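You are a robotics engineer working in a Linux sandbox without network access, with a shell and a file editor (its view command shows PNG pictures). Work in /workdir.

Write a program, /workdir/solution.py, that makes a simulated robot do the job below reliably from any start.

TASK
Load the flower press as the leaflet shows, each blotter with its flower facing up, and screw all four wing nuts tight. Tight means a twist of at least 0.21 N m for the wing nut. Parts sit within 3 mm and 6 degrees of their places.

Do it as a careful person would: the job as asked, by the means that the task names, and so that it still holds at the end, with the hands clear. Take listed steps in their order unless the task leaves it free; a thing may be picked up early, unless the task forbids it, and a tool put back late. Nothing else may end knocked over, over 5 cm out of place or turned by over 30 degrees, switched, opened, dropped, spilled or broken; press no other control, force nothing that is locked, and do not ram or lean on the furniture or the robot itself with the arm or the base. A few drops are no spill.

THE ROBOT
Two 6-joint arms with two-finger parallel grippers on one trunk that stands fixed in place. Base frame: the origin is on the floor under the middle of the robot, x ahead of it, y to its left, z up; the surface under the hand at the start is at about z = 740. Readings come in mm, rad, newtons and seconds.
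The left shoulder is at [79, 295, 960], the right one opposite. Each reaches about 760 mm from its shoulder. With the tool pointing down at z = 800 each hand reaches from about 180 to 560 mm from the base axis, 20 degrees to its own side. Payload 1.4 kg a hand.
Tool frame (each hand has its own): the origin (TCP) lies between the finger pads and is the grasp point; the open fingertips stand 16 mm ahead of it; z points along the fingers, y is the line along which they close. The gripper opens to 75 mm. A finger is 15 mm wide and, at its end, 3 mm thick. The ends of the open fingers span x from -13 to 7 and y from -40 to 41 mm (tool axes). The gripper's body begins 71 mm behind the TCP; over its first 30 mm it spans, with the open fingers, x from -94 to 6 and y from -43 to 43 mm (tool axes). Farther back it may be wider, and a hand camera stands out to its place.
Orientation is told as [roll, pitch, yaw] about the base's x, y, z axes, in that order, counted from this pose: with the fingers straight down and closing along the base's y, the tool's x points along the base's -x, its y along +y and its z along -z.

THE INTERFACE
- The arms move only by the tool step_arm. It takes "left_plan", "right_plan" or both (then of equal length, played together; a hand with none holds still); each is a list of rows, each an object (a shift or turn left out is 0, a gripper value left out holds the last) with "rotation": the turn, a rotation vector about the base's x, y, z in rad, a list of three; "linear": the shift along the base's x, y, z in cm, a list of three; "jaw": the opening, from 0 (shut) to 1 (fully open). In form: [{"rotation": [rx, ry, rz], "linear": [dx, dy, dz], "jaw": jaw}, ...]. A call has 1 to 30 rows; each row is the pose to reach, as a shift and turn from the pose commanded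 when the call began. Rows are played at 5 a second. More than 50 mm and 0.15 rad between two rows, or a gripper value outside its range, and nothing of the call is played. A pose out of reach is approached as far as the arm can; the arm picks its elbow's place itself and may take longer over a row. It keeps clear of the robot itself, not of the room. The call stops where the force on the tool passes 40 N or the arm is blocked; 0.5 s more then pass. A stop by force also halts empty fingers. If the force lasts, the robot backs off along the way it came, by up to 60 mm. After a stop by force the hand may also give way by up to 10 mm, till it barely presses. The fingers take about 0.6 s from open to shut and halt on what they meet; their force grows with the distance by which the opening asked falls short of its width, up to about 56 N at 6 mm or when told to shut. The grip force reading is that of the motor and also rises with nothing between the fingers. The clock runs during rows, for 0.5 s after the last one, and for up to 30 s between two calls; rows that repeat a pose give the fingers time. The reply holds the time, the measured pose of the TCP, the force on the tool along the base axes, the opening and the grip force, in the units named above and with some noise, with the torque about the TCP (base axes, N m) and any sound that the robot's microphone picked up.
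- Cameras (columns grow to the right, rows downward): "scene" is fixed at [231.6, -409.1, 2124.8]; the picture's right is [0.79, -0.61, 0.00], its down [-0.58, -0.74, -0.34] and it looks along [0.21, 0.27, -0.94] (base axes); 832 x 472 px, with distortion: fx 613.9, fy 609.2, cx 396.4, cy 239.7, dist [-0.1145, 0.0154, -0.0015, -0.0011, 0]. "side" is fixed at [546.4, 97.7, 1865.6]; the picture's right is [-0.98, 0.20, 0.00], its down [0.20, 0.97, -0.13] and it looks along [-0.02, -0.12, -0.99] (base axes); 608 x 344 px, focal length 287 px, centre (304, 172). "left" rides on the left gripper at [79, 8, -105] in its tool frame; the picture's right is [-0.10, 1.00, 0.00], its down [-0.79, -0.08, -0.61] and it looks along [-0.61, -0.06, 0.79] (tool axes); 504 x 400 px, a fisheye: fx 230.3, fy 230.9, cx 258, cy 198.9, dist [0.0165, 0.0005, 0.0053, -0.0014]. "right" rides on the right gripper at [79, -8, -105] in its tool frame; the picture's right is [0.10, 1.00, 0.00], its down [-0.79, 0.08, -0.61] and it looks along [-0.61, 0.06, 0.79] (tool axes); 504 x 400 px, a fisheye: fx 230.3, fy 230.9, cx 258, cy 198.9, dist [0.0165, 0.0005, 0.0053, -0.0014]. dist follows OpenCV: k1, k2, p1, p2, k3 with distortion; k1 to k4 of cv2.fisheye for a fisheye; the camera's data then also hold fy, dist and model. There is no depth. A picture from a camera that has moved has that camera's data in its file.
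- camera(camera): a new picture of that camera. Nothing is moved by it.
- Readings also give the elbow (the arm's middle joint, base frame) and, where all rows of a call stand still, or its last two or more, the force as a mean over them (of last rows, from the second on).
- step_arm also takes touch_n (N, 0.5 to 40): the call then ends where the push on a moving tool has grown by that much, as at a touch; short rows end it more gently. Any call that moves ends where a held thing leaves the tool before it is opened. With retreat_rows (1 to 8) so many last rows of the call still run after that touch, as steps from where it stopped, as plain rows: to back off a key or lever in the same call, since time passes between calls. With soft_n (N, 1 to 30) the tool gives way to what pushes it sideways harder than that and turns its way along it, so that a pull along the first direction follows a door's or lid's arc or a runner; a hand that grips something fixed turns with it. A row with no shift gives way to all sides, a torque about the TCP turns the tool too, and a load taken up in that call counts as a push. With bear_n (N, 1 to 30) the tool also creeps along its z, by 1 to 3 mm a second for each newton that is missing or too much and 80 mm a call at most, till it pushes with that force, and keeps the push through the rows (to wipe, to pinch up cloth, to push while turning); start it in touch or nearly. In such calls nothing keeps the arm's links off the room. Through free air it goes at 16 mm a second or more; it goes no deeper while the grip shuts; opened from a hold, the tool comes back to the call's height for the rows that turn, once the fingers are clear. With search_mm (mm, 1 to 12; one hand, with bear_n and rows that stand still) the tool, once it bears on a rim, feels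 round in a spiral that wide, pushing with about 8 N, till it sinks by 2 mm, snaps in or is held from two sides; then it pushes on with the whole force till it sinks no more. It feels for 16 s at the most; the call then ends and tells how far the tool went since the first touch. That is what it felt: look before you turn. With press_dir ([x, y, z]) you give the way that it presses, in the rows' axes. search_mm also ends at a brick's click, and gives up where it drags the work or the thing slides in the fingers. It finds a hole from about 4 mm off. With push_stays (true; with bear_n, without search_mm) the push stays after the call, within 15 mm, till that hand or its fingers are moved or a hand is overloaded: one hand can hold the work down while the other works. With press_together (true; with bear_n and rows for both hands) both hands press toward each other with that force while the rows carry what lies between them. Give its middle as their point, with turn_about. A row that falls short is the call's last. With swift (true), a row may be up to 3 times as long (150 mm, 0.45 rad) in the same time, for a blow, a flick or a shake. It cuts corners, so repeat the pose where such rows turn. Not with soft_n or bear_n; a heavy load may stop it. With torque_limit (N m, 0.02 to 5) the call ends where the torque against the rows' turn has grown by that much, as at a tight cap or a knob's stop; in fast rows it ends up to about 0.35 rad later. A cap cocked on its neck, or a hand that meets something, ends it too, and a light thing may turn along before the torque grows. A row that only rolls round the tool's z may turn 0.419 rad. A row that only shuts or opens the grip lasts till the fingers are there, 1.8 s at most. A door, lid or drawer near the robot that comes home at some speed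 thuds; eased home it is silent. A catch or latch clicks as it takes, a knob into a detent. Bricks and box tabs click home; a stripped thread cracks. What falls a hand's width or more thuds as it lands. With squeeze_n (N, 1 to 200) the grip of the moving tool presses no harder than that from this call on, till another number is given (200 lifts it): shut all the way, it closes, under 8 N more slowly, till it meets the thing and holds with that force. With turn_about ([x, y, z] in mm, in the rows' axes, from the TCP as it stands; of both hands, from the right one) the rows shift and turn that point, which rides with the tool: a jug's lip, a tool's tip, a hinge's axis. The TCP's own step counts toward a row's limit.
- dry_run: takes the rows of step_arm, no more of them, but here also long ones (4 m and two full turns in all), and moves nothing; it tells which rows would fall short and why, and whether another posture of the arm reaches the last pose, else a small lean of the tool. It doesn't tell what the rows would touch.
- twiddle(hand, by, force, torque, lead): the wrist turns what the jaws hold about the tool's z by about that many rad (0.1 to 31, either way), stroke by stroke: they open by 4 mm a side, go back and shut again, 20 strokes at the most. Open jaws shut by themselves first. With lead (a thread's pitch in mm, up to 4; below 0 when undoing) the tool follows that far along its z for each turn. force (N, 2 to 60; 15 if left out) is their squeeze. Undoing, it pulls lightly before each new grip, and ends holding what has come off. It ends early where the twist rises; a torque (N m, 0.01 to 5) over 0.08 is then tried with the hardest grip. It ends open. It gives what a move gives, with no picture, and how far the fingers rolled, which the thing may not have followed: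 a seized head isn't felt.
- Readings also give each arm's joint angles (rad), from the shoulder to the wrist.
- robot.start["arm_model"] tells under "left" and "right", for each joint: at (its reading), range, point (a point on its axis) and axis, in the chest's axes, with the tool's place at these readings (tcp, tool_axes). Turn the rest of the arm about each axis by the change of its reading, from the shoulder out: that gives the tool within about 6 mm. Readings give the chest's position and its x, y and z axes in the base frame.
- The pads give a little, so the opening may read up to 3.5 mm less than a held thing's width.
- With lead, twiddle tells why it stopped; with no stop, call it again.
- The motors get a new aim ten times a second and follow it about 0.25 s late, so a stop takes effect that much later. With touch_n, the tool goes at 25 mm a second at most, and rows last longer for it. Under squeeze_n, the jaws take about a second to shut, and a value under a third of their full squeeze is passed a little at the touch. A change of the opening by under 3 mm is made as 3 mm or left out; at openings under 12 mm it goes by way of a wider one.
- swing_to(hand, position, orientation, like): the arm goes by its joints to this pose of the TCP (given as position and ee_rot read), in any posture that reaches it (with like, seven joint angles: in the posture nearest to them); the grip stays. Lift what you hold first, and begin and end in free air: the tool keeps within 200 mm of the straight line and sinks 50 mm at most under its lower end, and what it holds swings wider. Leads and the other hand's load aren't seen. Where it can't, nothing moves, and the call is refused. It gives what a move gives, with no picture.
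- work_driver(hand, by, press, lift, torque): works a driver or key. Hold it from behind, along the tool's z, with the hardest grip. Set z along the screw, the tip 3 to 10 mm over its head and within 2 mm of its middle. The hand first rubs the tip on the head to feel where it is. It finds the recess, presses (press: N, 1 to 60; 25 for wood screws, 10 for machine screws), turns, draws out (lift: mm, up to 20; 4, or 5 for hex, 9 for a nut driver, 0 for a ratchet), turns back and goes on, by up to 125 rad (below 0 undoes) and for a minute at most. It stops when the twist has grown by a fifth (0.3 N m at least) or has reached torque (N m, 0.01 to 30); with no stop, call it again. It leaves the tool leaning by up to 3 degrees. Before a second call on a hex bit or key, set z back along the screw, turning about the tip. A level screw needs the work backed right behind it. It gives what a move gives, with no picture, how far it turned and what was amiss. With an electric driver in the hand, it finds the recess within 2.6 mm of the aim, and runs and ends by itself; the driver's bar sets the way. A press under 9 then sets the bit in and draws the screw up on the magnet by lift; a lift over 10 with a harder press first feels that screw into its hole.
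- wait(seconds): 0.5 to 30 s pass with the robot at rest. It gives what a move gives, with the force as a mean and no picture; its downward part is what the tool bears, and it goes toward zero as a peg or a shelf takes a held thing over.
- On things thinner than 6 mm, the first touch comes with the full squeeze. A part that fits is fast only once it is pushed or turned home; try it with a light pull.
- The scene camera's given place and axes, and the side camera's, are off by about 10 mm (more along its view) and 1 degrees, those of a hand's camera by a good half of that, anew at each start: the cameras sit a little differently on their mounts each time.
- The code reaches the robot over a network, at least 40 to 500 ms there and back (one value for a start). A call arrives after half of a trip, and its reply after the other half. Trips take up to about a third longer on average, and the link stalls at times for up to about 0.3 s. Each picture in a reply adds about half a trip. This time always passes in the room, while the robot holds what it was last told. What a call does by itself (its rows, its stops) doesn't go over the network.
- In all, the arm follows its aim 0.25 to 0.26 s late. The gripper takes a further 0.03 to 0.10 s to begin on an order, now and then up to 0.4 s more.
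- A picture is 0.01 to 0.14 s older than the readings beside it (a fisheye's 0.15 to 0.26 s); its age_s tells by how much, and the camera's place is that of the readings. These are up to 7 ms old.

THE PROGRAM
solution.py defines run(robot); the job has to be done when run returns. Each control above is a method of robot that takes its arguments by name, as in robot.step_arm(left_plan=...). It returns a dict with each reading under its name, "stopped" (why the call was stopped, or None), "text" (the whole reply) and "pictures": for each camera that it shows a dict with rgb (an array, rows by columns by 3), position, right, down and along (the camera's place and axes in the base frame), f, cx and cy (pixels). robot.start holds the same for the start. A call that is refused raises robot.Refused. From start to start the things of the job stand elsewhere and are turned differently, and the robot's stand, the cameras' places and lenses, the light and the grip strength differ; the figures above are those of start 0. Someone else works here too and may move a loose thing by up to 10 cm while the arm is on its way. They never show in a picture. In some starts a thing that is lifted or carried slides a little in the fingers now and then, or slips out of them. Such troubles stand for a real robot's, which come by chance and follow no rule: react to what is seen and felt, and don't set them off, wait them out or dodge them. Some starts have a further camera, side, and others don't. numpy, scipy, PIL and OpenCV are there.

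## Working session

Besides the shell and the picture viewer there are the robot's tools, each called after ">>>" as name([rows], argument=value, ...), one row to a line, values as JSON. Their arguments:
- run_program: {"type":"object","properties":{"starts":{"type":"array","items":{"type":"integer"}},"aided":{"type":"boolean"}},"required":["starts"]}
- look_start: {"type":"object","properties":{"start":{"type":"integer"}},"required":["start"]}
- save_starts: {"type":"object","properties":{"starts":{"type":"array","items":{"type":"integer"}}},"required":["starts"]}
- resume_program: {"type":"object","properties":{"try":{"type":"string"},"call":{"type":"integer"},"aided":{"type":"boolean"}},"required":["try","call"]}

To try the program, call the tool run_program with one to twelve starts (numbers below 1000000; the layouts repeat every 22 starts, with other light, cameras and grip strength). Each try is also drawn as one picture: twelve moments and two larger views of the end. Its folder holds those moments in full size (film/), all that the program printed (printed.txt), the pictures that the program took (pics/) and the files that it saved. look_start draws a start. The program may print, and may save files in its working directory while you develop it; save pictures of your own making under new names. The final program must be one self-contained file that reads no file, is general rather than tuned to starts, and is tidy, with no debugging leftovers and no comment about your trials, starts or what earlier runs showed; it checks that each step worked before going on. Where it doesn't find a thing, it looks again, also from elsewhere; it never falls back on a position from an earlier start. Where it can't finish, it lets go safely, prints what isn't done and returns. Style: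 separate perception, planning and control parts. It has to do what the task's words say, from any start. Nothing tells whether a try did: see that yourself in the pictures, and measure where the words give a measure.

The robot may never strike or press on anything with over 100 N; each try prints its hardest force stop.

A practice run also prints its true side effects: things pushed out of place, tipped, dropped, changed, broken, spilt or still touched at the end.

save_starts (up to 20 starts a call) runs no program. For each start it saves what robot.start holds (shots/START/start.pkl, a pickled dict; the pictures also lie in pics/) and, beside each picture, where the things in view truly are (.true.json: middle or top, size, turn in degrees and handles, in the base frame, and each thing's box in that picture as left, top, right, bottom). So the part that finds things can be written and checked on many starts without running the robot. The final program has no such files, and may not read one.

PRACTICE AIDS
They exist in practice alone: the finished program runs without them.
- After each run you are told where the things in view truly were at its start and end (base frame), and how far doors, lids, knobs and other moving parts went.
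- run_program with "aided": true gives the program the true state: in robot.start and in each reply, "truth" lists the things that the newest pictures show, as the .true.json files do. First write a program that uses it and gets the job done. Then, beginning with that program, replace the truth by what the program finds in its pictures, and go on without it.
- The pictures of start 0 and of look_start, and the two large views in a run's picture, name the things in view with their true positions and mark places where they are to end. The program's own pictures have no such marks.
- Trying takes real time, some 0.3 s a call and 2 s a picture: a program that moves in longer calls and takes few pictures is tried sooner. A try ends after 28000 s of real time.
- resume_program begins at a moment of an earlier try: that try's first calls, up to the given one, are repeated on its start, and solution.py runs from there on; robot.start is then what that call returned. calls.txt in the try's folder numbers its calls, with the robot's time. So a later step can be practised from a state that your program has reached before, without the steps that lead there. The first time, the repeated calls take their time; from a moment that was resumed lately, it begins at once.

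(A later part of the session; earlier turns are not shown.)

```bash
cd /workdir && ls && wc -l src/* && cat build.py && cat src/p0_geometry.py src/p1_model.py
```

```text
X0.pkl
__pycache__
a1.py
a10.py
a2.py
a3.py
a4.py
a5.py
a6.py
a7.py
a8.py
a9.py
b1.py
b2.py
b3.py
b4.py
b5.py
b6.py
b7.py
build.py
common.py
dev.py
devtruth.py
fpts.pkl
holes0.pkl
holes6.pkl
holes8.pkl
kin.py
lib.py
pics
poses.pkl
runs
shots
solution.py
src
start0
v
  113 src/p0_geometry.py
  143 src/p1_model.py
  216 src/p2_vision.py
  243 src/p3_scene.py
  715 total
import glob,sys
def source(pattern='p*'): return ''.join(open(f).read() for f in sorted(glob.glob(f'/workdir/src/{pattern}.py')))
if __name__=='__main__':
    s=source()
    open('/workdir/lib.py','w').write(s)
    if len(sys.argv)>1:
        extra=''.join('\n\n'+open(f).read() for f in sys.argv[1:] if f!='final')
        open('/workdir/solution.py','w').write(s.rstrip()+'\n'+extra)
"""Load the flower press as its leaflet shows and screw the four wing nuts tight.

Lengths are in mm and angles in rad, in the robot's base frame unless said otherwise.
A pose is a 4 x 4 matrix; a twist is a shift followed by a rotation vector.
"""
import itertools

import cv2
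import numpy as np
from scipy import ndimage
from scipy.spatial.transform import Rotation

# ======================================================================================
# Geometry
# ======================================================================================

UP = np.array([0.0, 0.0, 1.0])
TOOL_DOWN = np.diag([-1.0, 1.0, -1.0])


def unit(vectors):
    vectors = np.asarray(vectors, float)
    return vectors / np.maximum(np.linalg.norm(vectors, axis=-1, keepdims=True), 1e-12)


def turn(rotation_vector):
    return cv2.Rodrigues(np.asarray(rotation_vector, float))[0]


def turn_between(first, second):
    """Rotation vector, in the outer axes, that takes the first matrix to the second."""
    return Rotation.from_matrix(second[:3, :3] @ first[:3, :3].T).as_rotvec()


def make_pose(position, rotation=np.eye(3)):
    pose = np.eye(4)
    pose[:3, :3], pose[:3, 3] = rotation, position
    return pose


def level_pose(x, y, z, yaw):
    return make_pose([x, y, z], turn(UP * yaw))


def inverse(pose):
    return make_pose(-pose[:3, :3].T @ pose[:3, 3], pose[:3, :3].T)


def squared_up(pose):
    """The pose with rounding errors taken out of its rotation."""
    left, _, right = np.linalg.svd(pose[:3, :3])
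    return make_pose(pose[:3, 3], left @ right)


def apply(pose, points):
    return np.asarray(points, float) @ pose[:3, :3].T + pose[:3, 3]


def shifted(pose, shift):
    return make_pose(pose[:3, 3] + shift, pose[:3, :3])


def nudged(pose, twist):
    """The pose shifted, and turned about its own origin."""
    return make_pose(pose[:3, 3] + twist[:3], turn(twist[3:]) @ pose[:3, :3])


def swung(pose, pivot, rotation_vector):
    rotation = turn(rotation_vector)
    return make_pose(pivot + rotation @ (pose[:3, 3] - pivot), rotation @ pose[:3, :3])


def twist_between(first, second):
    return np.r_[second[:3, 3] - first[:3, 3], turn_between(first, second)]


def yaw_of(pose):
    return np.arctan2(pose[1, 0], pose[0, 0])


def lean_of(pose):
    """Angle between the pose's z axis and the upward direction."""
    return np.arccos(np.clip(pose[2, 2], -1, 1))


def wrap(angle, period=2 * np.pi):
    return (angle + period / 2) % period - period / 2


def spread(across, height, lean, yaw):
    """Covariance of a twist from its standard deviations."""
    return np.diag(np.square([across, across, height, lean, lean, yaw]))


def box(x, y, z):
    """A box, as its low and its high corner, from its three ranges."""
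    return np.sort(np.array([x, y, z], float), axis=1).T


def first_hits(origin, directions, boxes):
    """Distance along each ray to the nearest of the boxes (inf where it meets none)."""
    slowness = 1 / np.where(np.abs(directions) < 1e-9, 1e-9, directions)[:, None]
    low, high = (boxes[:, 0] - origin) * slowness, (boxes[:, 1] - origin) * slowness
    enter, leave = np.minimum(low, high).max(2), np.maximum(low, high).min(2)
    return np.where((enter < leave) & (enter > 0), enter, np.inf).min(1)


def box_distances(points, boxes):
    """Signed distance from each point to the nearest of the boxes."""
    outside = np.maximum(boxes[:, 0] - points[:, None], points[:, None] - boxes[:, 1])
    return (np.linalg.norm(np.maximum(outside, 0), axis=2) + np.minimum(outside.max(2), 0)).min(1)


# ======================================================================================
# The kit and the hand: shapes, colours and the leaflet's recipe
# ======================================================================================

TABLE_Z = 740.0
PLATE_LENGTH, PLATE_WIDTH, HOLE_X, HOLE_RADIUS = 140.0, 46.0, 58.0, 3.6
THICKNESS = {"felt": 6.0, "board": 12.0, "yellow": 4.0, "pink": 4.0, "purple": 4.0, "blue": 4.0,
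             "washer": 2.0}
BASE_LENGTH, BASE_WIDTH, BASE_HEIGHT = 160.0, 150.0, 20.0
STUD_Y, STUD_RADIUS, STUD_TOP = 44.0, 2.9, 68.0
WASHER_RADIUS, WASHER_BORE = 9.0, 3.5
TRAY_X, TRAY_Y, TRAY_RIM, TRAY_FLOOR, TRAY_HEIGHT, TRAY_REST = 80.0, 187.5, 5.0, 5.0, 9.0, 13.0
SMALL_PARTS_Y, FIRST_PLATE_Y, PLATE_PITCH = -162.5, -107.5, 66.0
WASHER_PEGS_X, NUT_PEGS_X = (-20.0, 20.0), (-60.0, 60.0)

# Colours as multiples of the table's, which cancels the light and the camera's cast.
COLOURS = {"felt": (0.70, 0.80, 1.02), "board": (0.67, 0.54, 0.51), "yellow": (1.10, 1.17, 0.99),
           "pink": (1.05, 0.96, 1.33), "purple": (0.86, 0.86, 1.47), "blue": (0.78, 1.04, 1.57),
           "wood": (1.05, 1.01, 0.99), "lining": (0.27, 0.38, 0.42), "steel": (0.66, 0.72, 0.89),
           "washer": (0.72, 0.56, 0.30), "finger": (0.22, 0.24, 0.27)}

# A finger at levels along the tool's z: x of its back, and its thickness. Its front is flat.
FINGER_Z = np.array([16.0, 13.0, 8.0, 0.0, -10.0, -20.0, -30.0, -40.0, -50.0, -60.0, -70.0])
FINGER_BACK = np.array([-5.8, -8.3, -13.1, -19.2, -25.4, -31.9, -38.2, -45.9, -52.0, -58.0, -64.0])
FINGER_THICKNESS = np.array([2.6, 3.3, 4.1, 5.5, 7.2, 11.1, 15.3, 19.5, 23.5, 25.4, 26.0])
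FINGER_FRONT, FINGER_TIP, FULL_OPENING = 6.8, 16.0, 75.0


class Edges:
    """Points on the borders of flat faces, each with the way out of its face and that face's normal."""

    def __init__(self, points, outward, normal, colour, needs_wall=False, needs_drop=False):
        self.points, self.outward = np.asarray(points, float), np.asarray(outward, float)
        self.normal, self.colour = np.asarray(normal, float), colour
        self.needs_wall, self.needs_drop = needs_wall, needs_drop

    @classmethod
    def rectangle(cls, half_x, half_y, z, colour, sense=1, step=5.0, **options):
        points, outward = [], []
        for axis, (reach, span) in enumerate([(half_x, half_y), (half_y, half_x)]):
            for side, along in itertools.product((-1, 1), np.linspace(2.5 - span, span - 2.5, int(2 * span / step))):
                points.append([side * reach, along, z] if axis == 0 else [along, side * reach, z])
                outward.append(np.eye(3)[axis] * side * sense)
        return cls(points, outward, UP, colour, **options)

    @classmethod
    def circle(cls, x, z, radius, colour, sense=1, count=12):
        angles = np.arange(count) * 2 * np.pi / count
        ring = np.stack([np.cos(angles), np.sin(angles), 0 * angles], 1)
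        return cls(ring * radius + [x, 0, z], ring * sense, UP, colour)


def stud_tip(stack, end):
    """Tip of a stud in the base's frame; stack is +1 for the left one, end +1 for the far one."""
    return np.array([end * HOLE_X, stack * STUD_Y, STUD_TOP])


STUDS = list(itertools.product((1, -1), (1, -1)))


def shape_of(kind):
    """Boxes and edges of a thing. Trays and the base have their origin on the table, the rest in the middle."""
    if kind == "tray":
        x, y, z = TRAY_X + TRAY_RIM, TRAY_Y + TRAY_RIM, (0, TRAY_HEIGHT)
        boxes = [box((-x, x), (-y, y), (0, TRAY_FLOOR))]
        boxes += [box((s * TRAY_X, s * x), (-y, y), z) for s in (-1, 1)]
        boxes += [box((-x, x), (s * TRAY_Y, s * y), z) for s in (-1, 1)]
        boxes += [box((peg - 2, peg + 2), (SMALL_PARTS_Y - 2, SMALL_PARTS_Y + 2), (0, TRAY_REST + 2))
                  for peg in WASHER_PEGS_X + NUT_PEGS_X]
        boxes += [box((peg - 10, peg + 10), (SMALL_PARTS_Y - 3, SMALL_PARTS_Y + 3), (0, TRAY_REST))
                  for peg in WASHER_PEGS_X]
        edges = [Edges.rectangle(TRAY_X, TRAY_Y, TRAY_HEIGHT, "wood", -1, 7.0),
                 Edges.rectangle(x, y, TRAY_HEIGHT, "wood", 1, 7.0, needs_wall=True)]
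    elif kind == "base":
        x, y = BASE_LENGTH / 2, BASE_WIDTH / 2
        boxes = [box((-x, x), (-y, y), (0, BASE_HEIGHT))]
        boxes += [box(tip[0] + np.array([-2, 2]), tip[1] + np.array([-2, 2]), (BASE_HEIGHT, STUD_TOP))
                  for tip in itertools.starmap(stud_tip, STUDS)]
        edges = [Edges.rectangle(x, y, BASE_HEIGHT, "wood", step=4.0)]
    elif kind == "washer":
        z = THICKNESS[kind] / 2
        boxes = [box((-7.5, 7.5), (-4.5, 4.5), (-z, z)), box((-4.5, 4.5), (-7.5, 7.5), (-z, z))]
        edges = [Edges.circle(0, z, WASHER_RADIUS, kind, count=32)]
    elif kind == "nut":
        boxes = [box((-6, 6), (-6, 6), (-8, 0)), box((-1.5, 1.5), (-16, 16), (-4, 8))]
        edges = []
    else:
        x, y, z = PLATE_LENGTH / 2, PLATE_WIDTH / 2, THICKNESS[kind] / 2
        boxes = [box((-x, x), (-y, y), (-z, z))]
        edges = [Edges.rectangle(x, y, z, kind, step=4.0)]
        edges += [Edges.circle(end * HOLE_X, z, HOLE_RADIUS, kind, -1) for end in (-1, 1)]
    return np.array(boxes), edges


def hand_boxes(opening):
    """Boxes, in the tool frame, that enclose the fingers and the gripper's body."""
    boxes = [box((-94, 7), (-52, 52), (-160, -68))]
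    for side, level in itertools.product((-1, 1), range(len(FINGER_Z) - 1)):
        inner = side * opening / 2
        boxes.append(box((FINGER_BACK[level + 1], FINGER_FRONT), (inner, inner + side * FINGER_THICKNESS[level + 1]),
                         FINGER_Z[level:level + 2]))
    return np.array(boxes)


class Body:
    """A rigid thing. Its pose is kept relative to its carrier: the table (None), another thing or a hand."""

    def __init__(self, kind, pose, carrier, block):
        self.kind, self.block = kind, block
        self.boxes, self.edges = shape_of(kind)
        self.seen, self.support = 0.0, 0.0
        self.put(pose, carrier)

    def put(self, pose, carrier):
        self.carrier = carrier
        self.local = squared_up(inverse(carrier.pose) @ pose if carrier else pose)

    @property
    def pose(self):
        return self.carrier.pose @ self.local if self.carrier else self.local

    @property
    def position(self):
        return self.pose[:3, 3]

    def chain(self):
        """The body and all that carries it."""
        link = self
        while link:
            yield link
            link = link.carrier

    def state(self):
        return self.local

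    def restore(self, state, change):
        self.local = nudged(state, change)

    def twist_per_change(self):
        """How the body's twist in the base frame follows from a change of its state."""
        return np.kron(np.eye(2), self.carrier.pose[:3, :3] if self.carrier else np.eye(3))
```

```bash
cd /workdir && cat src/p2_vision.py src/p3_scene.py
```

```text
# ======================================================================================
# Perception: pictures, and fitting the shapes to the edges in them
# ======================================================================================

class View:
    """A hand camera's fisheye picture together with the pose it was taken from."""

    def __init__(self, picture, pose):
        self.rgb = picture["rgb"].astype(np.float32)
        self.focal = np.array([picture["f"], picture["fy"]])
        self.centre = np.array([picture["cx"], picture["cy"]])
        self.distortion = np.r_[np.asarray(picture["dist"])[3::-1], 1.0]
        self.size = np.array(self.rgb.shape[1::-1])
        self.pose = pose
        self.table_colour = np.array([190.0, 170.0, 135.0])
        self.fits = []

    @property
    def eye(self):
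        return self.pose[:3, 3]

    def project(self, points):
        local = (points - self.eye) @ self.pose[:3, :3]
        radius = np.maximum(np.hypot(local[..., 0], local[..., 1]), 1e-9)
        angle = np.arctan2(radius, local[..., 2])
        bent = np.where(angle < 1.5, angle * np.polyval(self.distortion, angle ** 2), 10.0)
        return self.centre + self.focal * local[..., :2] * (bent / radius)[..., None]

    def rays(self, pixels):
        flat = (pixels - self.centre) / self.focal
        bent = np.maximum(np.linalg.norm(flat, axis=-1), 1e-9)
        angle = bent
        for _ in range(6):
            angle = bent / np.polyval(self.distortion, angle ** 2)
        local = np.concatenate([flat * (np.sin(angle) / bent)[..., None], np.cos(angle)[..., None]], -1)
        return local @ self.pose[:3, :3].T

    def sensitivity(self, points):
        """Pixels that each point moves per mm along each axis (points by 2 by 3)."""
        return (self.project(points[:, None] + 0.01 * np.eye(3)) - self.project(points)[:, None]).swapaxes(1, 2) / 0.01

    def shows(self, pixels, margin=4):
        within = ((pixels > margin) & (pixels < self.size - 1 - margin)).all(-1)
        return within & (np.linalg.norm((pixels - self.centre) / self.focal, axis=-1) < 1.09)

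    def sample(self, pixels, image=None):
        """The image's values at a two-dimensional array of pixel places."""
        places = pixels.astype(np.float32)
        return cv2.remap(self.rgb if image is None else image, places[..., 0], places[..., 1], cv2.INTER_CUBIC,
                         borderMode=cv2.BORDER_REPLICATE)

    def likeness(self, colours, name, tolerance=1.0):
        """How well colours match a named one, from 0 to 1; brightness may differ more than hue."""
        gap = np.log(np.maximum(colours, 0) + 12) - np.log(self.table_colour * COLOURS[name] + 12)
        brightness = gap.mean(-1)
        hue = np.linalg.norm(gap - brightness[..., None], axis=-1)
        return np.exp(-0.5 * ((hue / (0.11 * tolerance)) ** 2 + (brightness / (0.4 * tolerance)) ** 2))


def unhidden(view, points, blockers):
    """Which points the camera sees past the blockers, each given as a pose and boxes."""
    reach = np.linalg.norm(points - view.eye, axis=1)
    directions = (points - view.eye) / reach[:, None]
    free = np.ones(len(points), bool)
    for pose, boxes in blockers:
        free &= first_hits(apply(inverse(pose), view.eye), directions @ pose[:3, :3], boxes) > reach - 0.6
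    return free


class Probes:
    """Places where the model expects an edge in a picture, and the edges found near each of them."""

    CANDIDATES = 4

    def __init__(self, view, points, outward, tangent, colours, owners):
        self.view, self.points, self.colours, self.owners = view, points, colours, owners
        self.pixels = view.project(points)
        sensitivity = view.sensitivity(points)
        along = np.einsum("nij,nj->ni", sensitivity, tangent)
        self.along = unit(along)
        across = self.along[:, ::-1] * [1, -1]
        self.across = across * np.sign(np.einsum("ni,nij,nj->n", across, sensitivity, outward))[:, None]
        self.gain = np.einsum("ni,nij->nj", self.across, sensitivity)
        self.weight = np.clip(np.linalg.norm(along, axis=1), 0.2, 1.0)
        self.offsets = self.quality = None

    def motion(self, pivot):
        """Pixels that each edge moves outward per unit of a twist about the pivot."""
        return np.hstack([self.gain, np.cross(self.points - pivot, self.gain)])

    def search(self, reach):
        """Finds the best steps from each face's own colour to another within so many pixels."""
        steps = np.arange(-reach - 2.5, reach + 2.51, 0.5)
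        line = self.pixels[:, None] + self.across[:, None] * steps[:, None]
        profile = np.mean([self.view.sample(line + self.along[:, None] * side) for side in (-1.0, 0.0, 1.0)], 0)
        slope = np.linalg.norm(profile[:, 6:-4] - profile[:, 4:-6], axis=2)
        inside, outside = (profile[:, :-10] + profile[:, 2:-8]) / 2, (profile[:, 8:-2] + profile[:, 10:]) / 2
        contrast = np.linalg.norm(inside - outside, axis=2) / (np.linalg.norm(inside + outside, axis=2) / 2 + 60)
        quality = np.zeros_like(slope)
        for name in set(self.colours):
            rows = self.colours == name
            tolerance = 1.7 if name in ("steel", "washer", "finger") else 1.0
            within, beyond = (self.view.likeness(side[rows], name, tolerance) for side in (inside, outside))
            quality[rows] = np.sqrt(within) * np.clip(0.6 + 2 * (within - beyond), 0.05, 1)
        quality *= np.clip((contrast - 0.03) / 0.15, 0, 1)
        before, after = np.roll(slope, 1, 1), np.roll(slope, -1, 1)
        quality *= (slope > before) & (slope >= after) & (slope > 0.4 * ndimage.maximum_filter1d(slope, 9, axis=1))
        quality[:, [0, -1]] = 0
        places = steps[5:-5] + 0.25 * (before - after) / np.minimum(before + after - 2 * slope, -1e-6)
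        best = np.argsort(-quality, axis=1)[:, :self.CANDIDATES]
        self.quality = np.take_along_axis(quality, best, 1)
        self.offsets = np.where(self.quality > 0, np.take_along_axis(places, best, 1), 0)
        return self

    def match(self, predicted, scale):
        """For predicted offsets: the offset of the best edge near each, and how much it counts."""
        weights = self.quality / (1 + ((self.offsets - predicted[..., None]) / scale) ** 2) ** 2
        return self.offsets[np.arange(len(self.offsets)), weights.argmax(-1)], weights.max(-1) * self.weight

    def best_guess(self, motion, starts=128):
        """The change that lays most edges on found ones, tried from many starting guesses.

        The motion is in pixels per standard deviation of independent unknowns, and so is the result.
        """
        directions = np.linalg.eigh(motion.T @ motion)[1][:, -10:]
        motion = motion @ directions
        guesses = 1.2 * np.random.default_rng(0).standard_normal((starts, motion.shape[1]))
        guesses[0] = 0
        for scale in (8, 6, 4, 3, 2, 1.5, 1.2, 1):
            targets, weights = self.match(guesses @ motion.T, scale)
            weighted = (weights / scale ** 2)[:, None] * motion.T
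            guesses = np.linalg.solve(weighted @ motion + np.eye(motion.shape[1]), weighted @ targets[..., None])[..., 0]
        scores = self.match(guesses @ motion.T, 1.5)[1].sum(1) - 0.5 * (guesses ** 2).sum(1)
        return directions @ guesses[scores.argmax()]


def expected_edges(view, body):
    """Points, outward ways, tangents and colour of the body's edges that face the camera."""
    rotation = body.pose[:3, :3]
    for edges in body.edges:
        points, outward, normal = apply(body.pose, edges.points), edges.outward @ rotation.T, rotation @ edges.normal
        toward = unit(view.eye - points)
        keep = toward @ normal > 0.25
        if edges.needs_wall:
            keep &= (toward * outward).sum(1) > 0.3
        yield points[keep], outward[keep], np.cross(normal, outward[keep]), edges.colour
    if body.kind == "base":
        axis = rotation[:, 2]
        for stud, side in itertools.product(STUDS, (-1, 1)):
            line = apply(body.pose, stud_tip(*stud)) - np.arange(2.5, STUD_TOP - BASE_HEIGHT - 2, 3.0)[:, None] * axis
            sideways = np.cross(axis, unit(view.eye - line))
            keep = np.linalg.norm(sideways, axis=1) > 0.2
            outward = side * unit(sideways[keep])
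            yield line[keep] + STUD_RADIUS * outward, outward, np.tile(axis, (len(outward), 1)), "steel"


def lay_probes(view, bodies, blockers, farthest=430.0):
    """Probes on all the visible edges of the bodies; None if there are hardly any."""
    parts = [(points, outward, tangent, np.full(len(points), colour, object), np.full(len(points), index))
             for index, body in enumerate(bodies) for points, outward, tangent, colour in expected_edges(view, body)]
    if not parts:
        return None
    columns = [np.concatenate(column) for column in zip(*parts)]
    keep = view.shows(view.project(columns[0])) & (np.linalg.norm(columns[0] - view.eye, axis=1) < farthest)
    points, outward = columns[0][keep], columns[1][keep]
    lifted = points + unit(view.eye - points) * np.where(columns[3][keep] == "steel", 6.0, 0.0)[:, None]
    keep[keep] = unhidden(view, lifted - 1.2 * outward, blockers) & unhidden(view, lifted + 1.2 * outward, blockers)
    return Probes(view, *(column[keep] for column in columns)) if keep.sum() >= 8 else None


def finger_probes(view, opening):
    """Probes on the fingers' outlines, for a view whose pose is given in the tool frame."""
    levels = np.arange(15.0, -42.0, -1.5)
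    back, thickness = (np.interp(-levels, -FINGER_Z, values) for values in (FINGER_BACK, FINGER_THICKNESS))
    points, outward, tangent = [], [], []
    for side in (-1, 1):
        inner = side * opening / 2
        for x, y, sense in ((back, inner + 0 * levels, -side), (FINGER_FRONT + 0 * levels, inner + side * thickness, side)):
            curve = np.stack([x, y, levels], 1)
            points.append(curve)
            tangent.append(unit(np.gradient(curve, axis=0)))
            outward.append(np.tile([0.0, sense, 0.0], (len(curve), 1)))
        points.append(np.tile([FINGER_FRONT, inner + side * FINGER_THICKNESS[0] / 2, FINGER_TIP], (6, 1)))
        tangent.append(np.tile([0.0, 1.0, 0.0], (6, 1)))
        outward.append(np.tile(UP, (6, 1)))
    points = np.concatenate(points)
    return Probes(view, points, np.concatenate(outward), np.concatenate(tangent),
                  np.full(len(points), "finger", object), np.zeros(len(points), int))


def fit_mount(shots, nominal):
    """The camera's true pose in the tool frame, from (picture, opening) shots of the empty fingers."""
    deviations = np.repeat([7.0, 0.008], 3)
    stiffness = np.diag(deviations ** -2)
    views = [View(picture, nominal) for picture, _ in shots]
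    for view in views:
        view.table_colour = np.median(view.rgb[:view.size[1] // 4, view.size[0] // 4:-view.size[0] // 4], axis=(0, 1))
    probes = finger_probes(views[0], shots[0][1]).search(30)
    mount, swelling = nudged(nominal, deviations * probes.best_guess(-probes.motion(views[0].eye) * deviations)), 0.0
    for scale in (4.0, 3.0, 2.0, 1.0, 0.7, 0.7):
        information, pull, support = np.zeros((7, 7)), np.zeros(7), []
        information[:6, :6], pull[:6] = stiffness, stiffness @ twist_between(mount, nominal)
        information[6, 6] = 4.0
        for view, (_, opening) in zip(views, shots):
            view.pose = mount
            probes = finger_probes(view, opening).search(8)
            motion = np.c_[-probes.motion(view.eye), np.ones(len(probes.points))]
            targets, weights = probes.match(np.full(len(motion), swelling), scale)
            information += motion.T * weights @ motion
            pull += motion.T @ (weights * targets)
            support.append(weights.mean())
        step = np.linalg.solve(information, pull)
        mount, swelling = nudged(mount, step[:6]), step[6]
    return mount, np.mean(support)


# ======================================================================================
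# Perception: one estimate of the arms' errors and of all the things, refined by every picture
# ======================================================================================

class Arm:
    """An arm's kinematics, and the learned difference between its readings and where the tool truly is."""

    # Rows: joint offsets, sag per N m, backlash, twist of the arm's root, twist of the tool, and what is
    # left over at the present posture.
    EXPECTED = np.array([[0] * 6, [0, 0.6e-3, 1e-3, 5e-3, 2e-3, 0], [-1.7e-3, -0.3e-3, 0.2e-3, 0.2e-3, -0.3e-3, -0.5e-3],
                         [0, 0, 0, 0, -0.012, 0], [0] * 6, [0] * 6], float)
    DEVIATION = np.array([[0.012, 0.02, 0.015, 0.05, 0.035, 0.05], [1e-5, 1e-3, 1e-3, 3e-3, 3e-3, 1e-5],
                          [0.6e-3, 0.3e-3, 0.3e-3, 0.3e-3, 0.5e-3, 0.4e-3], [9, 9, 9, 0.005, 0.012, 0.005],
                          [1.5, 1.5, 2.0, 0.006, 0.006, 0.006], [0.5, 0.5, 0.5, 0.0015, 0.0015, 0.0015]])
    LINK_WEIGHTS = np.array([0.0, 12.8, 9.8, 3.9, 3.9, 5.9])
    carrier = None

    def __init__(self, model, chest, block):
        joints = [index for index, axis in enumerate(model["axis"]) if np.any(axis)]
        self.at, self.limits = np.array(model["at"])[joints], np.array(model["range"])[joints]
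        self.points, self.axes = np.array(model["point"])[joints] + chest, unit(np.array(model["axis"])[joints])
        self.tool_at = squared_up(make_pose(np.array(model["tcp"]) + chest, np.array(model["tool_axes"]).T))
        self.block, self.errors = block, self.EXPECTED.copy()
        self.angles, self.slack = self.at.copy(), np.zeros(6)
        self.opening, self.mount = FULL_OPENING, None
        self.pose = self.true_pose(self.angles)
        self._lay_out()

    def forward(self, angles):
        """The tool's pose and the joints' points and axes at these angles."""
        moved, points, axes = np.eye(4), [], []
        for point, axis, change in zip(self.points, self.axes, angles - self.at):
            points.append(apply(moved, point))
            axes.append(moved[:3, :3] @ axis)
            rotation = turn(axis * change)
            moved = moved @ make_pose(point - rotation @ point, rotation)
        return moved @ self.tool_at, np.array(points), np.array(axes)

    def _lay_out(self):
        """Measures the links with the arm straight ahead and the tool down, for the inverse kinematics."""
        angles = self.at.copy()
        for _ in range(6):
            tool, points, axes = self.forward(angles)
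            angles[0] += np.arctan2(axes[1, 0], axes[1, 1]) * axes[0, 2]
            angles[3:] += np.linalg.solve(axes[3:].T, turn_between(tool, TOOL_DOWN)) * (abs(axes[1, 0]) < 1e-3)
        wrist = points[5] + axes[5] * (axes[5] @ (points[4] - points[5]))
        self.straight, self.senses = angles, np.sign(axes.sum(1))
        self.wrist_in_tool = apply(inverse(tool), wrist)
        in_plane = np.vstack([points[:4], wrist]) @ [1, 0, -1j]
        self.links = np.diff(in_plane)

    def inverse(self, pose):
        """Angles that put the tool at the pose, and the room left to the limits (below 0: out of reach)."""
        wrist = apply(pose, self.wrist_in_tool) - self.points[0]
        bearing = np.arctan2(wrist[1], wrist[0])
        pitch, roll, spin = Rotation.from_matrix(turn(-UP * bearing) @ pose[:3, :3] @ TOOL_DOWN).as_euler("YXZ")
        root, upper, lower, last = self.links
        span = np.hypot(*wrist[:2]) - 1j * wrist[2] - root - last * np.exp(1j * pitch)
        cosine = (abs(span) ** 2 - abs(upper) ** 2 - abs(lower) ** 2) / (2 * abs(upper * lower))
        elbow = np.arccos(np.clip(cosine, -1, 1)) - np.angle(lower / upper)
        shoulder = np.angle(span / (upper + lower * np.exp(1j * elbow)))
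        angles = self.straight + self.senses * [bearing, shoulder, elbow, pitch - shoulder - elbow, roll, spin]
        stretch = (abs(upper) + abs(lower) - abs(span)) / 200
        return angles, min(stretch, (angles - self.limits[:, 0]).min(), (self.limits[:, 1] - angles).min())

    def deflection(self, angles):
        """How far each joint truly stands from its reading."""
        tool, points, axes = self.forward(angles)
        middles = np.array([points[0], points[1:3].mean(0), points[2:4].mean(0), points[4], points[5],
                            points[5] + 50 * tool[:3, 2]])
        levers = np.triu(np.ones((6, 6)))[..., None] * (middles[None] - points[:, None])
        torques = (np.cross(np.einsum("jlk,l->jk", levers, self.LINK_WEIGHTS), -UP) * axes).sum(1) / 1000
        return self.errors[0] + self.errors[1] * torques + self.errors[2] * self.slack

    def _root_and_tip(self):
        root = make_pose(self.points[0])
        return nudged(root, self.errors[3]) @ inverse(root), nudged(np.eye(4), self.errors[4] + self.errors[5])

    def true_pose(self, angles):
        root, tip = self._root_and_tip()
        return root @ self.forward(angles + self.deflection(angles))[0] @ tip

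    def angles_for(self, pose):
        """Readings at which the tool truly is at the pose, and the room left to the limits."""
        root, tip = self._root_and_tip()
        angles, room = self.inverse(inverse(root) @ pose @ inverse(tip))
        angles = angles - self.deflection(angles - self.errors[0])
        return angles, min(room, self.inverse(self.forward(angles)[0])[1])

    def set_angles(self, angles):
        self.slack = np.clip(self.slack + (angles - self.angles) / 0.003, -1, 1)
        self.angles = angles
        self.pose = self.true_pose(angles)

    @property
    def position(self):
        return self.pose[:3, 3]

    def shape(self):
        return self.pose, hand_boxes(self.opening)

    def state(self):
        return self.errors

    def restore(self, state, change):
        self.errors = state + change.reshape(6, 6)
        self.pose = self.true_pose(self.angles)

    def twist_per_change(self):
        state, pose, columns = self.errors, self.pose, []
        for step in np.diag(self.DEVIATION.ravel() * 0.01):
            self.restore(state, step)
            columns.append(twist_between(pose, self.pose) / step.sum())
        self.errors, self.pose = state, pose
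        return np.array(columns).T


class Scene:
    """The arms and the things found so far, with the joint covariance of all their states."""

    def __init__(self, start):
        self.covariance = np.zeros((0, 0))
        self.bodies = []
        self.arms = {name: Arm(start["arm_model"][name], np.array(start["chest position"]),
                               self._new_block(np.diag(Arm.DEVIATION.ravel() ** 2))) for name in ("left", "right")}

    def _new_block(self, covariance):
        size = len(self.covariance)
        self.covariance = np.pad(self.covariance, (0, len(covariance)))
        self.covariance[size:, size:] = covariance
        return slice(size, size + len(covariance))

    def add(self, kind, pose, covariance, carrier=None):
        self.bodies.append(Body(kind, pose, carrier, self._new_block(covariance)))
        return self.bodies[-1]

    def reset(self, body, pose, covariance, carrier=None):
        """Gives a body a new pose and carrier, with a covariance in the base's axes, and forgets the old."""
        body.put(pose, carrier)
        self.covariance[body.block] = self.covariance[:, body.block] = 0
        self.loosen(body, covariance)

    def loosen(self, body, covariance):
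        axes = body.twist_per_change()
        self.covariance[body.block, body.block] += axes.T @ covariance @ axes

    def arm_moved(self, arm, angles):
        """Takes new joint readings; what was learned for the old posture alone fades."""
        kept = np.exp(-np.linalg.norm(angles - arm.angles) / 0.4) * 0.97 if np.abs(angles - arm.angles).max() > 1.5e-3 else 1
        local = slice(arm.block.stop - 6, arm.block.stop)
        self.covariance[local] *= kept
        self.covariance[:, local] *= kept
        self.covariance[local, local] += np.diag((1 - kept ** 2) * Arm.DEVIATION[5] ** 2)
        arm.errors = arm.errors * np.array([1, 1, 1, 1, 1, kept])[:, None]
        arm.set_angles(angles)

    def of_kind(self, *kinds):
        return [body for body in self.bodies if body.kind in kinds]

    def riding_on(self, *carriers):
        """The given bodies and all that ride on them."""
        return [body for body in self.bodies if any(link in carriers for link in body.chain())]

    def blockers(self, arm):
        return [(body.pose, body.boxes) for body in self.bodies] + [arm.shape()]

    def view_from(self, arm, picture):
        """The picture as a view, with its reference colour taken from the bare table in it."""
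        view = View(picture, arm.pose @ arm.mount)
        across = np.arange(-260.0, 261.0, 13.0)
        points = np.stack(np.meshgrid(view.eye[0] + 60 + across, view.eye[1] + across, [TABLE_Z]), -1).reshape(-1, 3)
        points = points[view.shows(view.project(points))]
        points = points[unhidden(view, points + UP, self.blockers(arm))]
        colours = view.sample(view.project(points)[None])[0] if len(points) else np.zeros((0, 3))
        woody = (colours[:, 0] > colours[:, 2] * 0.95) & (colours[:, 1] > 70)
        if woody.sum() > 20:
            view.table_colour = np.median(colours[woody], axis=0)
        return view

    def absorb(self, view, arm, bodies, least_support=0.4):
        """Refines the estimate by these bodies' edges in the view, and notes how well each is borne out.

        Nothing changes, and the result is False, if the picture bears out too few of the edges.
        """
        members = list(self.arms.values()) + self.bodies
        states = [member.state() for member in members]
        values, vectors = np.linalg.eigh(self.covariance)
        root = vectors * np.sqrt(np.maximum(values, 0))
        arm_twists = arm.twist_per_change()

        def settle(guess):
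            change = root @ guess
            for member, state in zip(members, states):
                member.restore(state, change[member.block])
            view.pose = arm.pose @ arm.mount

        def linearise():
            probes = lay_probes(view, bodies, self.blockers(arm))
            if probes is None:
                return None, None
            motion = np.zeros((len(probes.points), len(root)))
            motion[:, arm.block] = -probes.motion(arm.position) @ arm_twists
            for index in np.unique(probes.owners):
                rows = probes.owners == index
                for link in bodies[index].chain():
                    twists = arm_twists if link is arm else link.twist_per_change()
                    motion[rows, link.block] += probes.motion(link.position)[rows] @ twists
            return probes, motion @ root

        for body in bodies:
            body.seen = body.support = 0.0
        guess = np.zeros(len(root))
        probes, motion = linearise()
        if probes is not None:
            doubt = np.percentile(np.linalg.norm(motion, axis=1), 80)
            if doubt > 0.8:
                guess = probes.search(int(min(4 + 3 * doubt, 45))).best_guess(motion)
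        for scales in ((2.5, 1.8), (1.3, 1.0), (0.8, 0.7, 0.7)):
            settle(guess)
            probes, motion = linearise()
            if probes is None:
                settle(0 * guess)
                return False
            probes.search(5)
            start = motion @ guess
            for scale in scales:
                targets, weights = probes.match(motion @ guess - start, scale)
                information = motion.T * weights @ motion + np.eye(len(root))
                guess = np.linalg.solve(information, motion.T @ (weights * (targets + start)))

        weights = probes.match(motion @ guess - start, 1.5)[1]
        for index, body in enumerate(bodies):
            body.seen = probes.weight[probes.owners == index].sum()
            body.support = weights[probes.owners == index].sum() / max(body.seen, 1e-9)
        view.fits.append((probes, weights))
        if weights.sum() < least_support * probes.weight.sum():
            settle(0 * guess)
            return False
        settle(guess)
        self.covariance = root @ np.linalg.solve(information, root.T)
        return True
```

```bash
cd /workdir && cat dev.py devtruth.py common.py b7.py solution.py
```

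```text
import lib
from lib import *
import common as C, pickle
np.set_printoptions(precision=2,suppress=True,linewidth=200)
def given(S,h):
    return inverse(make_pose(S[h+'_position'],C.rot(S[h+'_ee_rot'])))@C.camT(S['pictures'][h])
def draw(view,s=2.0):
    im=cv2.resize(view.rgb.astype(np.uint8)[...,::-1],None,fx=s,fy=s,interpolation=cv2.INTER_CUBIC)
    for p,ws in view.fits:
        for u,w in zip(p.pixels,ws/p.weight):
            cv2.circle(im,tuple((((u+.5)*s-.5)*8).round().astype(int).tolist()),8,(0,255,0) if w>0.4 else (0,200,255) if w>0.12 else (0,0,255),-1,cv2.LINE_AA,3)
    return im
def sheet(ims,n,name='v/a.png'):
    while len(ims)%n: ims.append(ims[0]*0)
    cv2.imwrite('/workdir/'+name,np.vstack([np.hstack(ims[i:i+n]) for i in range(0,len(ims),n)]))
exec(open('/workdir/devtruth.py').read())
def truth_scene(sc,truth,loose=0.5):
    T0=[t for t in truth if t['size'][1]==140]
    for side in (1,-1):
        ts=sorted([t for t in T0 if t['centre'][1]*side>0],key=lambda t:t['centre'][1]*side); P=np.array([t['centre'][:2] for t in ts]); d=unit(P[-1]-P[0])
        c=P.mean(0)-d*(FIRST_PLATE_Y+132); tr=sc.add('tray',level_pose(*c,740,np.arctan2(d[1],d[0])-np.pi/2),spread(loose,1e-3,1e-5,loose/150))
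        for k,t in enumerate(ts):
            kind=t['name'].split()[0]; kind='board' if kind=='press' else kind
            sc.add(kind,level_pose(*apply(tr.pose,[0,FIRST_PLATE_Y+66*k,13+THICKNESS[kind]/2]),wrap(yaw_of(tr.pose),np.pi)),spread(.1,.05,2e-4,1e-3),tr)
        for x in (-20,20): sc.add('washer',tr.pose@level_pose(x,SMALL_PARTS_Y,14,0),spread(.5,.05,2e-4,5e-4),tr)
    b=[t for t in truth if t['name']=='press base'][0]
    sc.add('base',level_pose(*b['centre'][:2],740,np.radians(b['yaw']+90)),spread(max(loose,.5),1e-3,1e-5,0.01))
    return sc
import json,pickle,numpy as np,cv2
def load(i): return pickle.load(open(f'/workdir/shots/{i}/start.pkl','rb'))
def truth(i):
    th={}
    for c in ['scene','side','left','right']:
        try: t=json.load(open(f'/workdir/shots/{i}/pics/000_{c}.true.json'))['things']
        except: continue
        for x in t: th[(x['name'],tuple(x['centre']))]=x
    return list(th.values())
def project(cam,P):
    P=np.asarray(P,float); d=P-np.array(cam['position'])
    x=d@np.array(cam['right']); y=d@np.array(cam['down']); z=d@np.array(cam['along'])
    fy=cam.get('fy',cam['f'])
    m=cam.get('model')
    if m=='fisheye':
        r=np.hypot(x,y); th=np.arctan2(r,z); k=cam['dist']; t2=th*th
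        td=th*(1+t2*(k[0]+t2*(k[1]+t2*(k[2]+t2*k[3])))); s=td/np.maximum(r,1e-9)
        u,v=x*s,y*s
    else:
        u,v=x/z,y/z
        if m=='radial':
            k1,k2,p1,p2,k3=cam['dist']; r2=u*u+v*v; g=1+r2*(k1+r2*(k2+r2*k3))
            u,v=u*g+2*p1*u*v+p2*(r2+2*u*u), v*g+p1*(r2+2*v*v)+2*p2*u*v
    return np.stack([cam['cx']+cam['f']*u,cam['cy']+fy*v],-1)
def ortho(cam,z,x0,x1,y0,y1,s):
    xs=np.arange(x1,x0,-1/s); ys=np.arange(y1,y0,-1/s)
    X,Y=np.meshgrid(xs,ys,indexing='ij')
    uv=project(cam,np.stack([X,Y,np.full_like(X,z)],-1)).astype(np.float32)
    return cv2.remap(np.ascontiguousarray(cam['rgb'][...,::-1]),uv[...,0],uv[...,1],cv2.INTER_CUBIC)
from scipy.spatial.transform import Rotation as Rot
D=np.diag([-1,1,-1.])
def rot(e): return Rot.from_euler('xyz',e).as_matrix()@D
def camT(c):
    T=np.eye(4); R=np.array([c['right'],c['down'],c['along']]).T; T[:3,:3]=Rot.from_matrix(R).as_matrix(); T[:3,3]=c['position']; return T
def withT(c,T):
    c=dict(c); c['right'],c['down'],c['along']=T[:3,:3].T; c['position']=T[:3,3]; return c
def nudge(T,x):
    T=T.copy(); T[:3,:3]=Rot.from_rotvec(x[3:6]).as_matrix()@T[:3,:3]; T[:3,3]+=x[:3]; return T
def rays(c,uv):
    uv=np.asarray(uv,float); x=(uv[...,0]-c['cx'])/c['f']; y=(uv[...,1]-c['cy'])/c['fy']; td=np.hypot(x,y); th=td.copy(); k=c['dist']
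    for _ in range(8): t2=th*th; th=td/(1+t2*(k[0]+t2*(k[1]+t2*(k[2]+t2*k[3]))))
    s=np.sin(th)/np.maximum(td,1e-9); return np.stack([x*s,y*s,np.cos(th)],-1)@camT(c)[:3,:3].T
from dev import *
import time
for st in (8,6):
  S,log=pickle.load(open(f'runs/005_start{st}/log.pkl','rb')); sc=truth_scene(Scene(S),S['truth'],5)
  for h in('left','right'):
    A=sc.arms[h]; shots=[]
    for w in (75,60,46,34): shots+=[(L['pic'],L['r'][h+'_width']) for L in log if L['h']==h and abs(L['r'][h+'_width']-w)<2][:1]
    A.mount,_=fit_mount(shots,given(S,h)); E=[]
    for k,L in enumerate(log):
        if L['h']!=h: continue
        tool=make_pose(L['r'][h+'_position'],C.rot(L['r'][h+'_ee_rot'])); q,room=A.inverse(tool)
        assert np.abs(twist_between(A.forward(q)[0],tool)).max()<0.1 and np.abs(q-np.delete(L['r'][h+'_joint angles'],2)).max()<0.02,(q,L['r'][h+'_joint angles'],twist_between(A.forward(q)[0],tool))
        sc.arm_moved(A,q); A.opening=L['r'][h+'_width']; p0=A.pose; t=time.time(); v=sc.view_from(A,L['pic']); ok=sc.absorb(v,A,sc.bodies)
        E.append(twist_between(p0,A.pose)*[1,1,1,57,57,57])
        if k%60<4 or not ok: print(k,ok,E[-1],round(v.fits[0][1].sum()/v.fits[0][0].weight.sum(),2),round(time.time()-t,2))
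        assert np.abs(A.angles_for(A.pose)[0]-q).max()<2e-3
    print(st,h,'pred rms',np.std(E[8:],0))
  print([(b.position,np.degrees(yaw_of(b.pose)).round(1)) for b in sc.of_kind('tray','base')])
import sys; sys.path.insert(0,'/workdir')
import numpy as np, pickle
from kin import *
D=np.diag([-1,1,-1.])
def rot(e): return Rot.from_euler('xyz',e).as_matrix()@D
def run(robot):
    S=robot.start; h='left'
    A=Arm(S['arm_model'][h],np.array([0,0,960.]))
    cmd=[np.array(S[h+'_position']),rot(S[h+'_ee_rot'])]
    log=[]
    def go(p,R,tag,n=None,hold=0,**kw):
        p0,R0=cmd; w=Rot.from_matrix(R@R0.T).as_rotvec(); d=p-p0
        n=n or int(max(1,np.ceil(np.linalg.norm(d)/30),np.ceil(np.linalg.norm(w)/0.14)))
        rows=[{'linear':(d*i/n/10).tolist(),'rotation':(w*i/n).tolist()} for i in list(range(1,n+1))+[n]*hold]
        r=robot.step_arm(**{h+'_plan':rows},**kw); cmd[:]=[p,R]
        r.pop('pictures'); log.append((tag,p,R,r)); return r
    p=np.array([360,60,840.]); go(p,D,'to')
    for i in range(3): go(p,D,'hold')
    q0,_=A.ik(p,D)
    for k in list(range(1,13))+list(range(11,-13,-1))+list(range(-11,1)):
        go(*A.fk(q0+k*np.array([1,2.5,0,-2.5,2,1.5,1.5])*1e-3),'ramp')
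    rng=np.random.default_rng(0)
    for t in range(6):
        tgt=p+rng.normal(size=3)*[20,20,10]; c=tgt.copy(); Rc=D
        for i in range(6):
            r=go(c.copy(),Rc,('int',tgt,i)); c+=tgt-np.array(r[h+'_position']); Rc=D@rot(r[h+'_ee_rot']).T@Rc
    for n in (1,3,10):
        for s in (1,-1,1,-1): go(cmd[0]+[0,0,s*30],D,('z',n),n=n)
    for s in (1,-1): 
        go(cmd[0]+[0,0,s*30],D,('touch',),n=3,touch_n=10)
    pickle.dump((S,log),open('log.pkl','wb'))
```

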